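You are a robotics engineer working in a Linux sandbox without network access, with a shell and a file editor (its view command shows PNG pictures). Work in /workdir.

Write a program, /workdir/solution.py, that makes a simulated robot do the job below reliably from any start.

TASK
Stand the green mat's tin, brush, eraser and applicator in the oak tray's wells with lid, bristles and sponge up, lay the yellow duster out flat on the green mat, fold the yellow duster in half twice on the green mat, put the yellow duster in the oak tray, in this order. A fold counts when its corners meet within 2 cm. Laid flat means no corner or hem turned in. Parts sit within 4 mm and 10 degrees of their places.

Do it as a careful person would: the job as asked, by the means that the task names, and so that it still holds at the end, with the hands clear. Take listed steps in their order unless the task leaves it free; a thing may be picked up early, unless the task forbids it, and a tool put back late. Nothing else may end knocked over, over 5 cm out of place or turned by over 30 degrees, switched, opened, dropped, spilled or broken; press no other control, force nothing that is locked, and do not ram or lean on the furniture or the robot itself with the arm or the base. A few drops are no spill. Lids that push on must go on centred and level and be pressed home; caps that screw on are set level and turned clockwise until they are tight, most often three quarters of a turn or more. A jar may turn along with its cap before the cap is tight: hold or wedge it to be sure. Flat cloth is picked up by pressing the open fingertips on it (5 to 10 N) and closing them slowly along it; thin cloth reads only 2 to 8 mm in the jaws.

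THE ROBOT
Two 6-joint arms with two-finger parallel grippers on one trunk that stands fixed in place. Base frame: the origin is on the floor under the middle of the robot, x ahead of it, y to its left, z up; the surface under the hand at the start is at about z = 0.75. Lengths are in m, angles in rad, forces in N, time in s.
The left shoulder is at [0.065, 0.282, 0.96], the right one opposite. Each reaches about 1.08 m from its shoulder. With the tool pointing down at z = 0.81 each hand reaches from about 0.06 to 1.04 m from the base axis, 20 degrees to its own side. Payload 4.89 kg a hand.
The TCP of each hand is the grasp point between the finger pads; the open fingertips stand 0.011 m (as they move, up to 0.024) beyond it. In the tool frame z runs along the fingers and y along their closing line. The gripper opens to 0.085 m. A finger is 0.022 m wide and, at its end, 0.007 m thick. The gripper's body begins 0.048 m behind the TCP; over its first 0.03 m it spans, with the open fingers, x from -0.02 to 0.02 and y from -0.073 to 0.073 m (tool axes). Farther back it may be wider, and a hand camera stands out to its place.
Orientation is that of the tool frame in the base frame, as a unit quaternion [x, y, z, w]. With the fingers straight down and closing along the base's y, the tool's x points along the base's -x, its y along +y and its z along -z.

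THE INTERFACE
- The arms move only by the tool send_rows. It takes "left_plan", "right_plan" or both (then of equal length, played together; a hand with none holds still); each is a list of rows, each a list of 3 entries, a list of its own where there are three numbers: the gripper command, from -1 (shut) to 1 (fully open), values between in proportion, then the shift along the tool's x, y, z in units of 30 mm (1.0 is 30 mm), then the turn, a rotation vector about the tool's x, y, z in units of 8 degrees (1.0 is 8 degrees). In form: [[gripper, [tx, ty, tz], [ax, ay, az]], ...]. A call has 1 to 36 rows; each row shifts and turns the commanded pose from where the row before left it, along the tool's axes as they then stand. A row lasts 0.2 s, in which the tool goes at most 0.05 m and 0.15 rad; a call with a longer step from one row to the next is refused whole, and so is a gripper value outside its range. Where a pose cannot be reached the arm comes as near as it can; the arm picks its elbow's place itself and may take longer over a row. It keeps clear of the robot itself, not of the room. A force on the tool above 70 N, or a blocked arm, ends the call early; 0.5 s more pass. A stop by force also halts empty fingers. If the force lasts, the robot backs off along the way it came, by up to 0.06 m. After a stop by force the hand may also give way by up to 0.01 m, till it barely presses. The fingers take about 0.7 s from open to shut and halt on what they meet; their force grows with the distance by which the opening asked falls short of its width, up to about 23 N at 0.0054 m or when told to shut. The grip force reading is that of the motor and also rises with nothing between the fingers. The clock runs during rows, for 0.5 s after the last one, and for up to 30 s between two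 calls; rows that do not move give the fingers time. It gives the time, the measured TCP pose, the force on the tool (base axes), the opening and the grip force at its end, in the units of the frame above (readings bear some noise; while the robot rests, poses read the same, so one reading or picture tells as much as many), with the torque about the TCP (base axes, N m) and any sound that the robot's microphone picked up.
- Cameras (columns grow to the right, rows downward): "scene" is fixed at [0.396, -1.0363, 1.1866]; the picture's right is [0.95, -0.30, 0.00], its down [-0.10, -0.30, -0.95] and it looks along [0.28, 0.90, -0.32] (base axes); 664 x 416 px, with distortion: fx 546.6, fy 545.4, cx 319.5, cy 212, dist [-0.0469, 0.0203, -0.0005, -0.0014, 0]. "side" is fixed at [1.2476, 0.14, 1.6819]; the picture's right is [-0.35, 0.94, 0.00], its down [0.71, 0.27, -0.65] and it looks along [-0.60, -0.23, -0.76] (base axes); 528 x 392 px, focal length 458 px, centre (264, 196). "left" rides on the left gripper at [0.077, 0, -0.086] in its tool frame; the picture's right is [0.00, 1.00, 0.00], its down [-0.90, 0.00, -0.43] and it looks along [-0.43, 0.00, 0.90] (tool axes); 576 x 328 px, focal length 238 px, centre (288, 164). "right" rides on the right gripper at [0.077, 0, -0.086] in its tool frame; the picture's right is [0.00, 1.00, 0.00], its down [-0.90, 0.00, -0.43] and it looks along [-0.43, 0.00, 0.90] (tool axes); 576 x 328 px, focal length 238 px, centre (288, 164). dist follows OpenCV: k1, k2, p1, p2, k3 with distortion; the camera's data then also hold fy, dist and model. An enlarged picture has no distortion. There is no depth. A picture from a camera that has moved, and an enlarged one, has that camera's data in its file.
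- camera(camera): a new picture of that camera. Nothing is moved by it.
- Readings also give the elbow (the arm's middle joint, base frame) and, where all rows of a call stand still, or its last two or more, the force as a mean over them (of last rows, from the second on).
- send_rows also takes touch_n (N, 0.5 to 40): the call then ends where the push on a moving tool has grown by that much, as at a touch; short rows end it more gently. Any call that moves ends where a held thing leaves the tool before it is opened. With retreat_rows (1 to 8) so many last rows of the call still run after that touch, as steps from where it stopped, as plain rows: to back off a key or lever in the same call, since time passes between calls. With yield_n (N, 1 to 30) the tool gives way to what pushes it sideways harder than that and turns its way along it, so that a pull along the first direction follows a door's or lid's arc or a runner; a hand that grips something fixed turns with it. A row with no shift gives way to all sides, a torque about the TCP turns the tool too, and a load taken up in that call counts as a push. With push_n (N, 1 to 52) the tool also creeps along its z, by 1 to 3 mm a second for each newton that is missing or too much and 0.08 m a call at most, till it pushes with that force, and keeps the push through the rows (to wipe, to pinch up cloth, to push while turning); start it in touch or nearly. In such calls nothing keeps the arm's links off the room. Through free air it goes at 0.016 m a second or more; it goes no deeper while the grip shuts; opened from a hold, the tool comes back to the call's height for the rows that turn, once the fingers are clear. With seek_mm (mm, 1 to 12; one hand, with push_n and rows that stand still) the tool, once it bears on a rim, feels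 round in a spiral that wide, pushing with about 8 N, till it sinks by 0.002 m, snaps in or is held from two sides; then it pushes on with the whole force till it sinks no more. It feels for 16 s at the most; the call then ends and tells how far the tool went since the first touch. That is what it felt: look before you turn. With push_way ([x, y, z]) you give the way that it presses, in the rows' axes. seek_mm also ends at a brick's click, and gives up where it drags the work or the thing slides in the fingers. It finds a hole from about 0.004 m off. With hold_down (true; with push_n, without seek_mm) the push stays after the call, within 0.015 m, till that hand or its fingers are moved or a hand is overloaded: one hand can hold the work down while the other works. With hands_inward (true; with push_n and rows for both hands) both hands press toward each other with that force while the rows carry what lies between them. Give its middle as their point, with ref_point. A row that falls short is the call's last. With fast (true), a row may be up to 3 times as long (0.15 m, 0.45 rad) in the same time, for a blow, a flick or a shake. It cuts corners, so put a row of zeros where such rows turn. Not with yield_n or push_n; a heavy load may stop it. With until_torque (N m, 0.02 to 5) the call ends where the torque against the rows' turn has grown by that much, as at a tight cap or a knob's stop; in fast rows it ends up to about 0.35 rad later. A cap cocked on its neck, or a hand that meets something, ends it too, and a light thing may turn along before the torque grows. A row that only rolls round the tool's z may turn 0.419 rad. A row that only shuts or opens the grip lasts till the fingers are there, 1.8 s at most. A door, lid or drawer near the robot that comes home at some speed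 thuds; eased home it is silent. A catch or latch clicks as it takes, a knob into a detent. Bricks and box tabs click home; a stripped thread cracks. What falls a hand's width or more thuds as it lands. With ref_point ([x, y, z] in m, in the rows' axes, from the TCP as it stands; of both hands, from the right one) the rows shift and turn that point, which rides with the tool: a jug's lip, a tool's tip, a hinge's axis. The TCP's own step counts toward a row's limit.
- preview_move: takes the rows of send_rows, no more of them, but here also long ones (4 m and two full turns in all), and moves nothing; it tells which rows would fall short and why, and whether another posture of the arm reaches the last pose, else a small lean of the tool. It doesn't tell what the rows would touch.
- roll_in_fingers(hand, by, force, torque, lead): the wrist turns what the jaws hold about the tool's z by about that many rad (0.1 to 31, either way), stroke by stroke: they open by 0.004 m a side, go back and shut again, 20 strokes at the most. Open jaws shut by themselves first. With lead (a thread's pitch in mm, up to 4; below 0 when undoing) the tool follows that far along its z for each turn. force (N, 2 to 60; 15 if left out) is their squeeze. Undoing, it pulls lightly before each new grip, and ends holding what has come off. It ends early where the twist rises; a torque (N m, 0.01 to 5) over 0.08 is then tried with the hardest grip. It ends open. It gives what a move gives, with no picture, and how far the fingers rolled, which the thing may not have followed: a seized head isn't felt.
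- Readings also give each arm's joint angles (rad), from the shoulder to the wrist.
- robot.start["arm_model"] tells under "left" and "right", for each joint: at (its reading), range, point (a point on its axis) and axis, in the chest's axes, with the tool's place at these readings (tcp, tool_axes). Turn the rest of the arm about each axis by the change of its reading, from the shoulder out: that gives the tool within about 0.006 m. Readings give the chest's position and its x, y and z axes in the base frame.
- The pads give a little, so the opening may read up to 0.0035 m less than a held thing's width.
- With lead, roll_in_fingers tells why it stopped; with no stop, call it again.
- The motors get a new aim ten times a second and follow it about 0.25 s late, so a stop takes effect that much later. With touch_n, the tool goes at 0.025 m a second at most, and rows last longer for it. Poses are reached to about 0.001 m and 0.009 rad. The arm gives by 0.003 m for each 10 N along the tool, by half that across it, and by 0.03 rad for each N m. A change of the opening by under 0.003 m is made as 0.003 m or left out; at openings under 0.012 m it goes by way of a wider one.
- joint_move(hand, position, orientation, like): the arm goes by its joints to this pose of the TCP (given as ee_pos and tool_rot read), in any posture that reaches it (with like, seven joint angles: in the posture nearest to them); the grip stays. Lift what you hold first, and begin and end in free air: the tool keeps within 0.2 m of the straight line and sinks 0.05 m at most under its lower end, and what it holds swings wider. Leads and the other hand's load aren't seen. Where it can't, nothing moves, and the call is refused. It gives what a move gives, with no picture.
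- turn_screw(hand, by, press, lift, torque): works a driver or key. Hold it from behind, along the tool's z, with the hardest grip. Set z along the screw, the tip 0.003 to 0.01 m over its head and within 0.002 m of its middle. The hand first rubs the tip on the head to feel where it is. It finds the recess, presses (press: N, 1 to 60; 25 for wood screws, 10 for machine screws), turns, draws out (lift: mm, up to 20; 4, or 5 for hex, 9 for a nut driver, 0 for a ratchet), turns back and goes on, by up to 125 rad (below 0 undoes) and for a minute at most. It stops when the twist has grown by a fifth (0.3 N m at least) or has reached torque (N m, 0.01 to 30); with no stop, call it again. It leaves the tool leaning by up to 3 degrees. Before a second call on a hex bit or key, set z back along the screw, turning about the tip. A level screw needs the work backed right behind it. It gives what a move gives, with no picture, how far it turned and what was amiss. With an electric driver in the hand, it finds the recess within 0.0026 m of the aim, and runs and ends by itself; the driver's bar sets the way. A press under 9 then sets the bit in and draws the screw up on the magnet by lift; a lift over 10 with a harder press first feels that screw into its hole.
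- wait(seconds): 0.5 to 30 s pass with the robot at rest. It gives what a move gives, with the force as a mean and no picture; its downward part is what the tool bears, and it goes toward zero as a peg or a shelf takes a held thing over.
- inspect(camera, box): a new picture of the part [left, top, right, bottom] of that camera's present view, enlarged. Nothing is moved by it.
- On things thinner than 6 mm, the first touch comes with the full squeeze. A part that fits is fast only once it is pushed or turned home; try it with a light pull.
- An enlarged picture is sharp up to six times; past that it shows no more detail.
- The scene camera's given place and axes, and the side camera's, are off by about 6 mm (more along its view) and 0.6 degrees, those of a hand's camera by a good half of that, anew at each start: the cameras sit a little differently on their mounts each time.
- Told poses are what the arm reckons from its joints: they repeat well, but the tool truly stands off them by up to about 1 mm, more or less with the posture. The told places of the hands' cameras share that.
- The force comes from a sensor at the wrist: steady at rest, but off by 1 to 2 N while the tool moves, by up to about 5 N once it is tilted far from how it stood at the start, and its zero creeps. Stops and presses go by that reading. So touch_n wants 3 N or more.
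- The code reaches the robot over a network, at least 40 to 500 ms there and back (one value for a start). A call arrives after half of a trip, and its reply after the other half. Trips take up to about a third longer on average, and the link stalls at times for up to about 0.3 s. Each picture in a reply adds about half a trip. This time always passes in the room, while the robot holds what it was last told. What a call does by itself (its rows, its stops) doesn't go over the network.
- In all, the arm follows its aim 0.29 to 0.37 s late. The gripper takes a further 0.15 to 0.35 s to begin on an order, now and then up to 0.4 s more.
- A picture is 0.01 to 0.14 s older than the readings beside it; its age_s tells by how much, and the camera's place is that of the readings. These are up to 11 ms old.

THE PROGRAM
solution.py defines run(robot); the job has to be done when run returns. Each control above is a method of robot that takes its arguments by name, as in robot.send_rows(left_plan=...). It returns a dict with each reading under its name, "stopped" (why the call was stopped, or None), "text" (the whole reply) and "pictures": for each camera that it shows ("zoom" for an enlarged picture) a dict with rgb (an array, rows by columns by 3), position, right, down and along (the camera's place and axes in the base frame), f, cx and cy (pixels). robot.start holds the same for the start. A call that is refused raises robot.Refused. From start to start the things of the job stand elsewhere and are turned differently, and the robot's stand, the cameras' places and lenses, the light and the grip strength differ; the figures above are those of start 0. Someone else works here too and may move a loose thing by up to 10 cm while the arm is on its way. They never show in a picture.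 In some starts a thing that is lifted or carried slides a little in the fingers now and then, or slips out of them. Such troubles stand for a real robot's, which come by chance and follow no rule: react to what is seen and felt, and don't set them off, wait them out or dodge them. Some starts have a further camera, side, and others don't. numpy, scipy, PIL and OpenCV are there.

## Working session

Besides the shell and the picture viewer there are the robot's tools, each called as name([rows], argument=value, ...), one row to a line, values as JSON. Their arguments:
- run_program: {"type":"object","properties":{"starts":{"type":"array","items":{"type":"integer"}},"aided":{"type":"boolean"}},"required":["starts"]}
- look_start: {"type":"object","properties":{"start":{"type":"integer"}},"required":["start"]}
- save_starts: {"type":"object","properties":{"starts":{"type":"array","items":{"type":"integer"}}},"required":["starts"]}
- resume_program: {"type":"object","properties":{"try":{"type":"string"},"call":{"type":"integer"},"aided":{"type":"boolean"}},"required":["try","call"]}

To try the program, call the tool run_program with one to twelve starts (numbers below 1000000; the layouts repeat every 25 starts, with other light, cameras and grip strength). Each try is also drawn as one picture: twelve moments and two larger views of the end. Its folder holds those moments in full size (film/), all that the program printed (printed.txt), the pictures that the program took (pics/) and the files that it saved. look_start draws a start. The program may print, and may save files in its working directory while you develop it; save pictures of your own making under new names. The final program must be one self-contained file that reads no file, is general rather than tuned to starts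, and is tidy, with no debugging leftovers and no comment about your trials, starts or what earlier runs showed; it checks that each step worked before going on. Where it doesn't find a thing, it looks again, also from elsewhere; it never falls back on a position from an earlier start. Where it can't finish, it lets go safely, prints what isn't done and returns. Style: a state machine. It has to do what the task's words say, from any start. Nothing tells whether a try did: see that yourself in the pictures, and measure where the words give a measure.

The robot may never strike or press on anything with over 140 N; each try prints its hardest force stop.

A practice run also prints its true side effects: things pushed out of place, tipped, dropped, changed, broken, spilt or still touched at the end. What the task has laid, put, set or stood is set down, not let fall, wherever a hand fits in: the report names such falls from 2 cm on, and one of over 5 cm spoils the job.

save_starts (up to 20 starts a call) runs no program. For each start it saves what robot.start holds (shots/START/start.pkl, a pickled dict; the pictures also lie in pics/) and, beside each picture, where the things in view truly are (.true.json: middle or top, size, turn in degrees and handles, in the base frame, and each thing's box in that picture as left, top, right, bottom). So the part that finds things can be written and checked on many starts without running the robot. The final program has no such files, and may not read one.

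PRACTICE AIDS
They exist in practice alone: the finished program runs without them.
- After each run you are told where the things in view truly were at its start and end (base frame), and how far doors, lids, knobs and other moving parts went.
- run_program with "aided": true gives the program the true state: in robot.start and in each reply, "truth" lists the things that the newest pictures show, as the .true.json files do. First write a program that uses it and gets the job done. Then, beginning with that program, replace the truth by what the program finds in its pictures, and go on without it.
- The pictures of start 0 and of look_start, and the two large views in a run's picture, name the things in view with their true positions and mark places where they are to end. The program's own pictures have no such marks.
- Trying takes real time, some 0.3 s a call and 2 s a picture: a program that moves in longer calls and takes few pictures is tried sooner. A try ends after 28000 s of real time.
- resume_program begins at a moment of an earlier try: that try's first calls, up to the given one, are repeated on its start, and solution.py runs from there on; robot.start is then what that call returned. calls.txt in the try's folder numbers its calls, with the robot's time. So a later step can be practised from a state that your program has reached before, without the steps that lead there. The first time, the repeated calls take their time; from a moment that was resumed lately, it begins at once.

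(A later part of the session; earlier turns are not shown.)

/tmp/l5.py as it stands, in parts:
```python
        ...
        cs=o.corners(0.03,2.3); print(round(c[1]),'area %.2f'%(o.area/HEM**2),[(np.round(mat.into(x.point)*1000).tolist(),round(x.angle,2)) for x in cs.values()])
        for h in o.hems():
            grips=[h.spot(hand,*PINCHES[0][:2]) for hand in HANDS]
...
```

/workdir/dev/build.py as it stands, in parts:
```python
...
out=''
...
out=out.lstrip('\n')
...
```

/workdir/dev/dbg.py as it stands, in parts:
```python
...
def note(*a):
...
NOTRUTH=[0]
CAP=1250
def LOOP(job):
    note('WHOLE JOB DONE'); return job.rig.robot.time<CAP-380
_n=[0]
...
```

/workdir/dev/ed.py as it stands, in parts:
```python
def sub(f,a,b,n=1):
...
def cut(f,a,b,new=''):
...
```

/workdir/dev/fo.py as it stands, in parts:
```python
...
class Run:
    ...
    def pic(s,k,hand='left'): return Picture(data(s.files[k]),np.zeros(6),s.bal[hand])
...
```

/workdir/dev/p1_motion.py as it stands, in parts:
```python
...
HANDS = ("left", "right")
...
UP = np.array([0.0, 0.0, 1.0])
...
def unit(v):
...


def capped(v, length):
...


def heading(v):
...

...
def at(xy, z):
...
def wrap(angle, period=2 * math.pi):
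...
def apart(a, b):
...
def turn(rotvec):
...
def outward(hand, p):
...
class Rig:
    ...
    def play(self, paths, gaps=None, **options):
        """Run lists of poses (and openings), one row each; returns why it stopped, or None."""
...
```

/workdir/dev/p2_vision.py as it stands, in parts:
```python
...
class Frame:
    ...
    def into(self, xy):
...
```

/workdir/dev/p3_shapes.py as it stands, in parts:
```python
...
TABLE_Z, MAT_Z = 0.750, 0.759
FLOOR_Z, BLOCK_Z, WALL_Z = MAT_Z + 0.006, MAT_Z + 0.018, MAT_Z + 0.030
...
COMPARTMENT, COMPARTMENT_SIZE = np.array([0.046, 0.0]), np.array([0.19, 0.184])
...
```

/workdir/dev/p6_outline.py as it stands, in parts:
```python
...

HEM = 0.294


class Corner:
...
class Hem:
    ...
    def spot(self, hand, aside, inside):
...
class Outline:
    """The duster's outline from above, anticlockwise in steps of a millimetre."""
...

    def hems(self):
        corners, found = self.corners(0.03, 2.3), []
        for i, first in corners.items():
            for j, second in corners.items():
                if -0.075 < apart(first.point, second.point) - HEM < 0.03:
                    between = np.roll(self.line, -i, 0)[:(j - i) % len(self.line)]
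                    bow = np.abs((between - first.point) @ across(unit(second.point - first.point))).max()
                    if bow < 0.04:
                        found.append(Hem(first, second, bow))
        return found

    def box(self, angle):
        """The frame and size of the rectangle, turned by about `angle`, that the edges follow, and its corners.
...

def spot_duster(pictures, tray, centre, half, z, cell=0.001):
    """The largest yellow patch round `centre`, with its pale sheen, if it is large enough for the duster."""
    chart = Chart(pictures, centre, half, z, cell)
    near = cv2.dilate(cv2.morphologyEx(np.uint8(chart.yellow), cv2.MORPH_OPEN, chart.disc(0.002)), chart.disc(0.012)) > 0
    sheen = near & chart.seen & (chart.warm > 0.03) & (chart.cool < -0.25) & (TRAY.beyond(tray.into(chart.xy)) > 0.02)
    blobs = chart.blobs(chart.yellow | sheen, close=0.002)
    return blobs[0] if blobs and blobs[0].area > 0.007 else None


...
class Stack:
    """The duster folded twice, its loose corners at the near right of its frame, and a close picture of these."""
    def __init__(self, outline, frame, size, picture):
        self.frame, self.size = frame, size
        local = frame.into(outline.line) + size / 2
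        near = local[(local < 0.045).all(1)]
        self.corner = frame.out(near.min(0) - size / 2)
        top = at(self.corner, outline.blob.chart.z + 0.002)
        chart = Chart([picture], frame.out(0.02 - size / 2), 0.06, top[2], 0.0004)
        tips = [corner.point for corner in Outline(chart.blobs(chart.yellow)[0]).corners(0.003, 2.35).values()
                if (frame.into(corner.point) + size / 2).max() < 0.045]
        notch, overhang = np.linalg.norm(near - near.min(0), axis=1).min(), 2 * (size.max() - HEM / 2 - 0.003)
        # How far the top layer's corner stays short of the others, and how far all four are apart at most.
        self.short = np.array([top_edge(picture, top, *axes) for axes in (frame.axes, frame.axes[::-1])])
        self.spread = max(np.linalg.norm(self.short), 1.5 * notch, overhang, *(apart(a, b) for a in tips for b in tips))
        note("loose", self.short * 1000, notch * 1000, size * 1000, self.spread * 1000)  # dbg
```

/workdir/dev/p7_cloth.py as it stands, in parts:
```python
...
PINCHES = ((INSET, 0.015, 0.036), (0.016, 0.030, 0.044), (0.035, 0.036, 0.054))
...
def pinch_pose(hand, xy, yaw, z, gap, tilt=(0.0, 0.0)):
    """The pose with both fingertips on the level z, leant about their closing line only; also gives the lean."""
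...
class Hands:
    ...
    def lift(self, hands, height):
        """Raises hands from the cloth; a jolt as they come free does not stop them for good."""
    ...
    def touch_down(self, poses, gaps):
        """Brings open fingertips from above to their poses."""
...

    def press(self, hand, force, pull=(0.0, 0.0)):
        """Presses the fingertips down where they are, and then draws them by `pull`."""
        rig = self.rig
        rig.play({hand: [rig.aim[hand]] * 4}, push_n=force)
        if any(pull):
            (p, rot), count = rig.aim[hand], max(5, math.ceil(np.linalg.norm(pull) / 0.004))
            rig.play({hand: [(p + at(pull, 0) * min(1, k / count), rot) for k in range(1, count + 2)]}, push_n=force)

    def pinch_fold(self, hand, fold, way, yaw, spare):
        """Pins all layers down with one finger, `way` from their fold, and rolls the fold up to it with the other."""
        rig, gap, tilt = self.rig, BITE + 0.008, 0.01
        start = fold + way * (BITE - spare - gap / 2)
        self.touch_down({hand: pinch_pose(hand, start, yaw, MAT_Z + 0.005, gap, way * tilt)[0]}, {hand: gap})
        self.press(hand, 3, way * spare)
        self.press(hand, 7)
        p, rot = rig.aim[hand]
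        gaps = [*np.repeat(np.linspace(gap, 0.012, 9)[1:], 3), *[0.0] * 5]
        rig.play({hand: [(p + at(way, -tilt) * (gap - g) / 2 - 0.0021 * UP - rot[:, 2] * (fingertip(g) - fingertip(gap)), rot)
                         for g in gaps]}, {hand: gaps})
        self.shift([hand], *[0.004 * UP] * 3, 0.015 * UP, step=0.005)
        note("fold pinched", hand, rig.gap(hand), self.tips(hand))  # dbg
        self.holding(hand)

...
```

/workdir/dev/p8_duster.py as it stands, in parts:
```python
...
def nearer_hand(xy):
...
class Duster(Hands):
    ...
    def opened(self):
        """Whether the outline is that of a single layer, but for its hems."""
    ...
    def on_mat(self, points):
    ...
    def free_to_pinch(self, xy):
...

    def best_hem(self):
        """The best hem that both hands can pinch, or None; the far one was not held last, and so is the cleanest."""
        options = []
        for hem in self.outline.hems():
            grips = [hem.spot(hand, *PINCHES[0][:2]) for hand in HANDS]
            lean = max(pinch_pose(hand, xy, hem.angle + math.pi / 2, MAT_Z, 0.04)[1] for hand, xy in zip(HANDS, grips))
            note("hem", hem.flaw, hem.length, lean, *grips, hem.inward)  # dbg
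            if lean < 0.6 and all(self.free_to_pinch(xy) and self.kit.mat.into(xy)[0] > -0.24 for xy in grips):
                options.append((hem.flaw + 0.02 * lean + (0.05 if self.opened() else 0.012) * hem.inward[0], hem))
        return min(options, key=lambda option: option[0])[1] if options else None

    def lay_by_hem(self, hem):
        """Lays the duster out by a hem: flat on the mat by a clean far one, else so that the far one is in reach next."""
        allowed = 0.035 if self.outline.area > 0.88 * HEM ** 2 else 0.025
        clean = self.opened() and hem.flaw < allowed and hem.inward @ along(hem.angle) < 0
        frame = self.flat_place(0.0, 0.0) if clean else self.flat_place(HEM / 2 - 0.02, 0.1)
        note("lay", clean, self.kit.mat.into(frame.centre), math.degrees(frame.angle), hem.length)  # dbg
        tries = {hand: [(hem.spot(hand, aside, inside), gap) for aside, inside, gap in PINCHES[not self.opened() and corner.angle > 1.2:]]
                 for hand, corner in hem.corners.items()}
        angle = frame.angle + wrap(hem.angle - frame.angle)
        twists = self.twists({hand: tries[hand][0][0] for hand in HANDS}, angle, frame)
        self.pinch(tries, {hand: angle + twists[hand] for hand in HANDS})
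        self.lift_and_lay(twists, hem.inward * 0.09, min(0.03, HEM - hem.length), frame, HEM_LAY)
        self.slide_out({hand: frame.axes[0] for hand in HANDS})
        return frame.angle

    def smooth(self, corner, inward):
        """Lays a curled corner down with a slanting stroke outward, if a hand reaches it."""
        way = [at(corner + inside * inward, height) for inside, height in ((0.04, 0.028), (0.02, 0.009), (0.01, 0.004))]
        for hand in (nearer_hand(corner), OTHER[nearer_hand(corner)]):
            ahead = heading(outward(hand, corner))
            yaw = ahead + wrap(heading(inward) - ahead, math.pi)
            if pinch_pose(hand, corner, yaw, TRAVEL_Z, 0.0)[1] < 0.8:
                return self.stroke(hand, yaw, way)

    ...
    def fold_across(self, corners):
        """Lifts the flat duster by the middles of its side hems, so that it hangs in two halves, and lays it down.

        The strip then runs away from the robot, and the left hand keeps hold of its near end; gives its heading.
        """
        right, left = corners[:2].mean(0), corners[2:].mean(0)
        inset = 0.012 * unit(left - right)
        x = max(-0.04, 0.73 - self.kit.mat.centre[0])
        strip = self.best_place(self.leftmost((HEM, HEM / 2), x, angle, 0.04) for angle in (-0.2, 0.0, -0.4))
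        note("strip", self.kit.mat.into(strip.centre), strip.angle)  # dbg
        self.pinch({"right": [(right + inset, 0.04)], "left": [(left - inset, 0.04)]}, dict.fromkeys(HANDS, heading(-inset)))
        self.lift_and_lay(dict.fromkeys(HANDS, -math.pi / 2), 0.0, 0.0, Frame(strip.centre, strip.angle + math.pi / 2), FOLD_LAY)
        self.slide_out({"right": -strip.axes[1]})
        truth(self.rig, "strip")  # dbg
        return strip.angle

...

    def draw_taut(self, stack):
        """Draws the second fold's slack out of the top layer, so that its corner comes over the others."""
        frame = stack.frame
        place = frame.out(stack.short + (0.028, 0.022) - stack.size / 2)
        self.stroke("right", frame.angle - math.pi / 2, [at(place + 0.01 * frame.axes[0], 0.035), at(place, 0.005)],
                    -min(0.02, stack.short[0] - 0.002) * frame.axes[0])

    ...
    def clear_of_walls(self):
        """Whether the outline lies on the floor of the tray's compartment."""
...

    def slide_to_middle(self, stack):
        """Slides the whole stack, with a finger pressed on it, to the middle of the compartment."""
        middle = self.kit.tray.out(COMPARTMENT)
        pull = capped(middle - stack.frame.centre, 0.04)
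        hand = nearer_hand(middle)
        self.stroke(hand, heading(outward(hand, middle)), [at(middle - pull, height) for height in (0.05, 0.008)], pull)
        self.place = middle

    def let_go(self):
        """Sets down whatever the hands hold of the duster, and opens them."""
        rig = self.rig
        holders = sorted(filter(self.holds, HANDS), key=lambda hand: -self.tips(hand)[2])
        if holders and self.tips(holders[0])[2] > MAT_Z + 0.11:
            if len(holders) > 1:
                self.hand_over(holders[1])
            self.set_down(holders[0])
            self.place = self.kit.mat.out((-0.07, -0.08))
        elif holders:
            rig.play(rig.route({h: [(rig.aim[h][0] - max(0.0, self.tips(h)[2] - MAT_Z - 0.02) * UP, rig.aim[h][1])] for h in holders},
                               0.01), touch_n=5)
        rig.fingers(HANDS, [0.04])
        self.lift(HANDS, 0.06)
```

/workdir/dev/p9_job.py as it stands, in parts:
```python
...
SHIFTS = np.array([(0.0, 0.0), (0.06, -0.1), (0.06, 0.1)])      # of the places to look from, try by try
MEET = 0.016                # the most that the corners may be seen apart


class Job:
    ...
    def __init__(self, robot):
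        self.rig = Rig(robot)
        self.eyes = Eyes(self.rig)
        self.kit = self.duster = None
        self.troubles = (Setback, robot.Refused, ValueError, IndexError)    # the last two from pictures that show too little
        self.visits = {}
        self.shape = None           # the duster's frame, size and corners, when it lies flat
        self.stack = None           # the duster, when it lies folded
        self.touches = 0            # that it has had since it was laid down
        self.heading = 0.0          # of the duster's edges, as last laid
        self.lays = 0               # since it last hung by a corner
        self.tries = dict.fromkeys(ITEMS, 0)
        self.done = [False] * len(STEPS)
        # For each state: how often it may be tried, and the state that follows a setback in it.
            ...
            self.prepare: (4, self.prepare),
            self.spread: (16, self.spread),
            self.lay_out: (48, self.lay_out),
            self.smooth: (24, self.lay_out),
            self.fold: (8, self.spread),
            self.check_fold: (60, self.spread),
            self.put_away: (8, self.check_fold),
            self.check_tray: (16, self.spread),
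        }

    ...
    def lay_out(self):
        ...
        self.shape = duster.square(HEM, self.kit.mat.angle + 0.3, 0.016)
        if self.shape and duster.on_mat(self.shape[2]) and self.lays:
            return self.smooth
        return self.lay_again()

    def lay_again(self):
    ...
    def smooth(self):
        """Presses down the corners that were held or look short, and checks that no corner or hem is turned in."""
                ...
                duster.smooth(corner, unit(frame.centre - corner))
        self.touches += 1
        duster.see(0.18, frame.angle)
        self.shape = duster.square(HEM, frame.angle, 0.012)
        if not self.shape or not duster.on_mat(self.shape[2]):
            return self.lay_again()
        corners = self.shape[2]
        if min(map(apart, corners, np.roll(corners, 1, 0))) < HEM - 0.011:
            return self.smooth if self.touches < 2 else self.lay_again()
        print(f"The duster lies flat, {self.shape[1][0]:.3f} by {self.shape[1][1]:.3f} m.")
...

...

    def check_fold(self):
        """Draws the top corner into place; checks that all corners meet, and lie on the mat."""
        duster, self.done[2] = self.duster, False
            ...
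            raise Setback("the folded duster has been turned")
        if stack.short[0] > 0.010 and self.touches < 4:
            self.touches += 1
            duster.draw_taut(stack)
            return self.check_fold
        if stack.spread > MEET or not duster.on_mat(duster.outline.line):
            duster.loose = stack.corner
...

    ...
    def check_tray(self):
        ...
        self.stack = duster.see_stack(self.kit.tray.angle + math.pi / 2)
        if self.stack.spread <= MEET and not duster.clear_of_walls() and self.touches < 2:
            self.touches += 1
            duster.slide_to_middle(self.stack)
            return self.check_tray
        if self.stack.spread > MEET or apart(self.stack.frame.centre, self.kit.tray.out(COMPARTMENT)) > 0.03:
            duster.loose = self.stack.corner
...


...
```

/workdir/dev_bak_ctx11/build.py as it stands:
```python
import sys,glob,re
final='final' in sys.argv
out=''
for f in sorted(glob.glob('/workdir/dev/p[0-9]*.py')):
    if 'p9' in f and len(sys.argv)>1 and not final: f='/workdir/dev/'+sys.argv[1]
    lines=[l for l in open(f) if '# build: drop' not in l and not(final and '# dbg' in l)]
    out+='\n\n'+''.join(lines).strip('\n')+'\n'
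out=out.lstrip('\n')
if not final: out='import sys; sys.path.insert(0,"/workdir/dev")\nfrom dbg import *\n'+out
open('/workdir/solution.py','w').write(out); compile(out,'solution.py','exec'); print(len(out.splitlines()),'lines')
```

```bash
cd /workdir/dev; cp -r /workdir/dev /workdir/dev_bak_090; cat > /tmp/ed102.py <<'EOF'
from ed import *
sub('p6_outline.py','''    def hems(self):
        corners, found = self.corners(0.03, 2.3), []
''','''    def hems(self, arm):
        corners, found = self.corners(arm, 2.3), []
''')
sub('p6_outline.py','''def spot_duster(''','''def shear(corners):
    """How far to the left of the near hem the far one lies, for corners as `Outline.box` orders them."""
    return (corners[1:3].mean(0) - corners[::3].mean(0)) @ unit(corners[2:].mean(0) - corners[:2].mean(0))


def spot_duster(''')
sub('p6_outline.py','''HEM = 0.294
''','''HEM = 0.294
CURL = 0.004                # by which a corner that curls up may be farther from the others than its edges are
''')
sub('p6_outline.py','top = at(self.corner, outline.blob.chart.z + 0.002)','top = at(self.corner, outline.blob.chart.z + 0.007)')
sub('p6_outline.py','''        self.spread = max(np.linalg.norm(self.short), 1.5 * notch, overhang, *(apart(a, b) for a in tips for b in tips))
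''','''        self.spread = max(np.linalg.norm(self.short) + CURL, 1.5 * notch, overhang,
                          *(apart(a, b) for a in tips for b in tips))
''')
cut('p8_duster.py','    def best_hem(self):','    def lay_by_hem(','''    def best_hem(self):
        """The best hem that both hands can pinch, or None; the far one was not held last, and so is the cleanest.

        Blunt corners count only where the sharp ones give no hem.
        """
        for arm in (0.03, 0.065):
            options = []
            for hem in self.outline.hems(arm):
                grips = [hem.spot(hand, *PINCHES[0][:2]) for hand in HANDS]
                lean = max(pinch_pose(hand, xy, hem.angle + math.pi / 2, MAT_Z, 0.04)[1] for hand, xy in zip(HANDS, grips))
                note("hem", arm, hem.flaw, hem.length, lean, *grips, hem.inward)  # dbg
                if lean < 0.6 and all(self.free_to_pinch(xy) and self.kit.mat.into(xy)[0] > -0.24 for xy in grips):
                    options.append((hem.flaw + 0.02 * lean + (0.05 if self.opened() else 0.012) * hem.inward[0], hem))
            if options:
                return min(options, key=lambda option: option[0])[1]
        return None

''')
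sub('p8_duster.py','''    def smooth(self, corner, inward):
        """Lays a curled corner down with a slanting stroke outward, if a hand reaches it."""
        way = [at(corner + inside * inward, height) for inside, height in ((0.04, 0.028), (0.02, 0.009), (0.01, 0.004))]
''','''    def smooth(self, corner, inward, base=0.0):
        """Lays a curled corner, `base` above the mat, down with a slanting stroke outward, if a hand reaches it."""
        way = [at(corner + inside * inward, base + height) for inside, height in ((0.04, 0.028), (0.02, 0.009), (0.01, 0.004))]
''')
sub('p8_duster.py','''        right, left = corners[:2].mean(0), corners[2:].mean(0)
        inset''','''        right, left = corners[:2].mean(0), corners[2:].mean(0)
        right += unit(corners[1] - corners[0]) * np.clip(0.003 + shear(corners) / 2, 0.001, 0.005)
        inset''')
sub('p8_duster.py','''        The strip then runs away from the robot, and the left hand keeps hold of its near end; gives its heading.
''','''        The fold is slanted against the cloth's shear. The strip then runs away from the robot, and the
        left hand keeps hold of its near end; gives its heading.
''')
sub('p8_duster.py','note("strip", self.kit.mat.into(strip.centre), strip.angle)','note("shear", shear(corners) * 1000); note("strip", self.kit.mat.into(strip.centre), strip.angle)')
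sub('p8_duster.py','-min(0.02, stack.short[0] - 0.002) * frame.axes[0])','-min(0.02, stack.short[0] - 0.001) * frame.axes[0])')
sub('p8_duster.py','''    def draw_taut(self, stack):''','''    def smooth_top(self, stack):
        """Lays down the corner of the stack's top layer."""
        self.smooth(stack.corner + stack.short @ stack.frame.axes, unit(stack.frame.axes.sum(0)), 0.003)

    def draw_taut(self, stack):''')
cut('p8_duster.py','    def slide_to_middle(self, stack):','    def let_go(self):','''    def slide_to_middle(self, stack):
        """Slides the whole stack to the middle of the compartment and turns it square, with the fingertips on it."""
        middle, frame = self.kit.tray.out(COMPARTMENT), stack.frame
        hand, twist = nearer_hand(middle), wrap(self.kit.tray.angle - frame.angle, math.pi / 2)
        yaw = heading(outward(hand, middle)) - twist / 2
        self.touch_down({hand: pinch_pose(hand, frame.centre, yaw, FLOOR_Z + 0.008, 0.04)[0]}, {hand: 0.04})
        self.press(hand, 4, capped(middle - frame.centre, 0.04), twist)
        self.lift([hand], 0.04)
        self.place = middle

''')
cut('p7_cloth.py','    def press(self, hand, force','    def pinch_fold(','''    def press(self, hand, force, pull=(0.0, 0.0), twist=0.0):
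        """Presses the fingertips down where they are, and then draws them by `pull` and turns them by `twist`."""
        rig = self.rig
        rig.play({hand: [rig.aim[hand]] * 4}, push_n=force)
        if any(pull) or twist:
            p, rot = rig.aim[hand]
            count = math.ceil(max(5, np.linalg.norm(pull) / 0.004, abs(twist) / 0.04))
            shares = np.minimum(1.0, np.arange(1, count + 2) / count)
            rig.play({hand: [(p + at(pull, 0) * share, turn(UP * twist * share) @ rot) for share in shares]}, push_n=force)

''')
sub('p9_job.py','''MEET = 0.016                # the most that the corners may be seen apart
''','''SHEAR = (-0.015, 0.0055)    # of a flat duster whose layers stay together as it is folded
''')
sub('p9_job.py','''            self.spread: (16, self.spread),
            self.lay_out: (48, self.lay_out),
            self.smooth: (24, self.lay_out),
            self.fold: (8, self.spread),
            self.check_fold: (60, self.spread),
            self.put_away: (8, self.check_fold),
            self.check_tray: (16, self.spread),
''','''            self.spread: (24, self.spread),
            self.lay_out: (96, self.lay_out),
            self.smooth: (40, self.lay_out),
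            self.fold: (12, self.spread),
            self.check_fold: (72, self.spread),
            self.put_away: (12, self.check_fold),
            self.check_tray: (36, self.spread),
''')
sub('p9_job.py','''        if self.shape and duster.on_mat(self.shape[2]) and self.lays:
            return self.smooth
        return self.lay_again()
''','''        return self.smooth if self.lays and self.fit_to_fold() else self.lay_again()

    def fit_to_fold(self):
        """Whether the duster lies open on the mat, with little shear; each lay turns it over, and so its shear round."""
        if not self.shape or not self.duster.on_mat(self.shape[2]):
            return False
        return SHEAR[0] < shear(self.shape[2]) < SHEAR[1] or self.lays > 5
''')
sub('p9_job.py','''        if not self.shape or not duster.on_mat(self.shape[2]):
            return self.lay_again()
        corners''','''        if not self.fit_to_fold():
            return self.lay_again()
        corners''')
sub('p9_job.py','''    def check_fold(self):
        """Draws the top corner into place; checks''','''    def corners_meet(self):
        """Whether the stack's corners meet, with a margin for what pictures miss that shrinks as folds run out."""
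        return self.stack.spread <= np.interp(self.visits[self.fold], (3, 9), (0.016, 0.02))

    def check_fold(self):
        """Lays the top corner down and draws it into place; checks''')
sub('p9_job.py','''        if stack.short[0] > 0.010 and self.touches < 4:
            self.touches += 1
            duster.draw_taut(stack)
            return self.check_fold
        if stack.spread > MEET or not''','''        self.touches += 1
        if self.touches == 1:
            duster.smooth_top(stack)
            return self.check_fold
        if stack.short[0] > 0.008 and self.touches < 5:
            duster.draw_taut(stack)
            return self.check_fold
        if not self.corners_meet() or not''')
sub('p9_job.py','''        if self.stack.spread <= MEET and not duster.clear_of_walls() and self.touches < 2:
''','''        if not duster.clear_of_walls() and self.touches < 2:
''')
sub('p9_job.py','        if self.stack.spread > MEET or apart(','        if not self.corners_meet() or apart(')
EOF
PYTHONPATH=.:$PYTHONPATH python3 /tmp/ed102.py; python3 build.py; sed -i 's/o.hems()/o.hems(0.03) or o.hems(0.065)/' /tmp/l5.py; ./py /tmp/l5.py | cut -c1-150; cat > /tmp/l8.py <<'EOF'
from fo import *
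import p6_outline
p6_outline.note=lambda *a:None
for n in range(216,228):
    r=Run(f'090_start{n}'); out=''
    for k,(f,m,c) in enumerate(zip(r.files,r.meta,r.calls)):
        if 'zoom' in f and c[1]>450 and 600<m['f']<650 and m['position'][2]<0.98:
            intray=m['position'][1]>r.mat[1]+0.08; z=(FLOOR_Z if intray else MAT_Z)+.002
            p=r.pic(k-1,'right'); b=spot_duster([p],r.tray,r.mat+((.108,.215) if intray else (-0.1,-0.08)),0.19,z); o=Outline(b)
            fr,size,C=o.box(math.pi/2 if intray else 0); s=Stack(o,fr,size,r.pic(k,'right'))
            out+=' %s[%d,%d|%.0f %.0f|%.0f]'%('T' if intray else 'm',*np.round(s.short*1000),*size*1000,s.spread*1000)
    print(n,out)
EOF
./py /tmp/l8.py
```

```text
1960 lines
498 area 0.59 [([-43.0, -325.0], 1.7), ([76.0, -59.0], 1.66), ([-201.0, 33.0], 1.48)]
    hem 0.291 0.015 [np.float64(0.9), np.float64(0.0)] [[0.057, -0.065], [-0.051, -0.307]]
    hem 0.293 0.009 [np.float64(0.0), np.float64(0.0)] [[-0.194, 0.015], [0.059, -0.069]]
1163 area 0.60 [([-210.0, -8.0], 2.3), ([-83.0, -328.0], 1.76), ([78.0, -78.0], 1.66), ([-193.0, 38.0], 1.6)]
    hem 0.297 0.033 [np.float64(0.9), np.float64(0.0)] [[0.058, -0.081], [-0.088, -0.309]]
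    hem 0.294 0.009 [np.float64(0.0), np.float64(0.0)] [[-0.187, 0.019], [0.06, -0.087]]
2248 area 0.46 [([-49.0, -324.0], 0.91), ([42.0, -60.0], 2.16), ([-197.0, 50.0], 0.85)]
    hem 0.279 0.044 [np.float64(0.42), np.float64(0.0)] [[0.023, -0.067], [-0.059, -0.307]]
    hem 0.263 0.065 [np.float64(0.0), np.float64(0.0)] [[-0.191, 0.031], [0.023, -0.068]]
2463 area 0.53 [([-53.0, -334.0], 0.75), ([-201.0, 54.0], 1.14)]
    hem 0.265 0.057 [np.float64(0.69), np.float64(0.0)] [[0.022, -0.093], [-0.064, -0.316]]
2587 area 0.44 [([-47.0, -308.0], 1.05), ([-201.0, 45.0], 0.62)]
    hem 0.236 0.094 [np.float64(0.69), np.float64(0.0)] [[0.02, -0.094], [-0.056, -0.29]]
    hem 0.276 0.051 [np.float64(0.0), np.float64(0.0)] [[-0.201, 0.022], [0.02, -0.094]]
2651 area 0.38 [([-46.0, -326.0], 0.81), ([-204.0, 38.0], 0.81)]
    hem 0.227 0.105 [np.float64(0.69), np.float64(0.0)] [[0.009, -0.119], [-0.056, -0.308]]
    hem 0.276 0.065 [np.float64(0.0), np.float64(0.0)] [[-0.204, 0.015], [0.008, -0.117]]
2823 area 0.47 [([-53.0, -312.0], 0.68), ([-201.0, 38.0], 0.62)]
    hem 0.256 0.066 [np.float64(0.9), np.float64(0.0)] [[0.036, -0.084], [-0.059, -0.294]]
    hem 0.284 0.049 [np.float64(0.0), np.float64(0.0)] [[-0.2, 0.014], [0.038, -0.087]]
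2892 area 0.49 [([-52.0, -341.0], 0.78), ([-206.0, 44.0], 0.65)]
    hem 0.275 0.051 [np.float64(0.72), np.float64(0.0)] [[0.027, -0.091], [-0.063, -0.323]]
    hem 0.282 0.051 [np.float64(0.0), np.float64(0.0)] [[-0.202, 0.024], [0.027, -0.092]]
2962 area 0.46 [([-48.0, -326.0], 0.96), ([-200.0, 42.0], 0.71)]
    hem 0.266 0.058 [np.float64(0.9), np.float64(0.0)] [[0.039, -0.089], [-0.062, -0.307]]
    hem 0.287 0.047 [np.float64(0.0), np.float64(0.0)] [[-0.196, 0.022], [0.04, -0.091]]
3067 area 0.46 [([-51.0, -312.0], 0.93), ([-205.0, 52.0], 0.61)]
    hem 0.24 0.09 [np.float64(0.72), np.float64(0.0)] [[0.013, -0.099], [-0.072, -0.295]]
    hem 0.279 0.051 [np.float64(0.0), np.float64(0.0)] [[-0.204, 0.03], [0.013, -0.099]]
3136 area 0.47 [([-56.0, -331.0], 0.67), ([-200.0, 45.0], 0.65)]
    hem 0.28 0.061 [np.float64(0.54), np.float64(0.0)] [[0.023, -0.077], [-0.067, -0.314]]
    hem 0.267 0.058 [np.float64(0.0), np.float64(0.0)] [[-0.194, 0.026], [0.024, -0.078]]
3204 area 0.48 [([-51.0, -338.0], 0.73), ([-198.0, 44.0], 0.63)]
    hem 0.265 0.062 [np.float64(0.9), np.float64(0.0)] [[0.037, -0.102], [-0.06, -0.32]]
    hem 0.29 0.048 [np.float64(0.0), np.float64(0.0)] [[-0.194, 0.025], [0.037, -0.103]]
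216  m[13,0|153 150|17] m[0,7|153 150|11] T[0,9|151 149|13]
217  m[14,0|155 157|18] m[8,0|155 157|14] T[0,0|149 151|4]
218  m[10,5|154 152|15] T[0,0|146 148|5]
219  m[11,0|155 154|15] m[0,7|154 154|11] T[0,0|145 151|8] m[12,0|154 153|16] m[0,0|154 153|9] T[17,0|148 151|21] T[16,0|148 151|20] T[16,0|148 151|20]
220  m[18,0|155 150|22] m[12,7|157 150|18] m[0,9|156 150|13] T[0,10|148 146|14]
221  m[6,4|147 146|11] T[0,0|149 149|4]
222  m[17,0|151 149|21] m[0,0|149 150|6] T[8,0|146 149|12] T[7,0|148 149|11] T[7,0|148 149|11]
223  m[10,0|151 153|14] m[0,0|150 154|7] T[2,3|148 152|8]
224  m[13,0|155 157|17] m[8,3|155 157|14] T[0,1|147 151|5]
225  m[11,8|151 151|18] m[0,10|149 151|14] T[17,7|151 149|22]
226  m[9,6|152 152|15] m[10,11|152 152|18] T[0,0|149 150|6]
227  m[4,0|150 148|10] T[0,0|146 151|8]
```

```bash
cd /workdir/dev; sed -i 's/^CAP=1250/CAP=960/; s/return job.rig.robot.time<CAP-380/return False/' dbg.py; python3 build.py
```

```text
1960 lines
```

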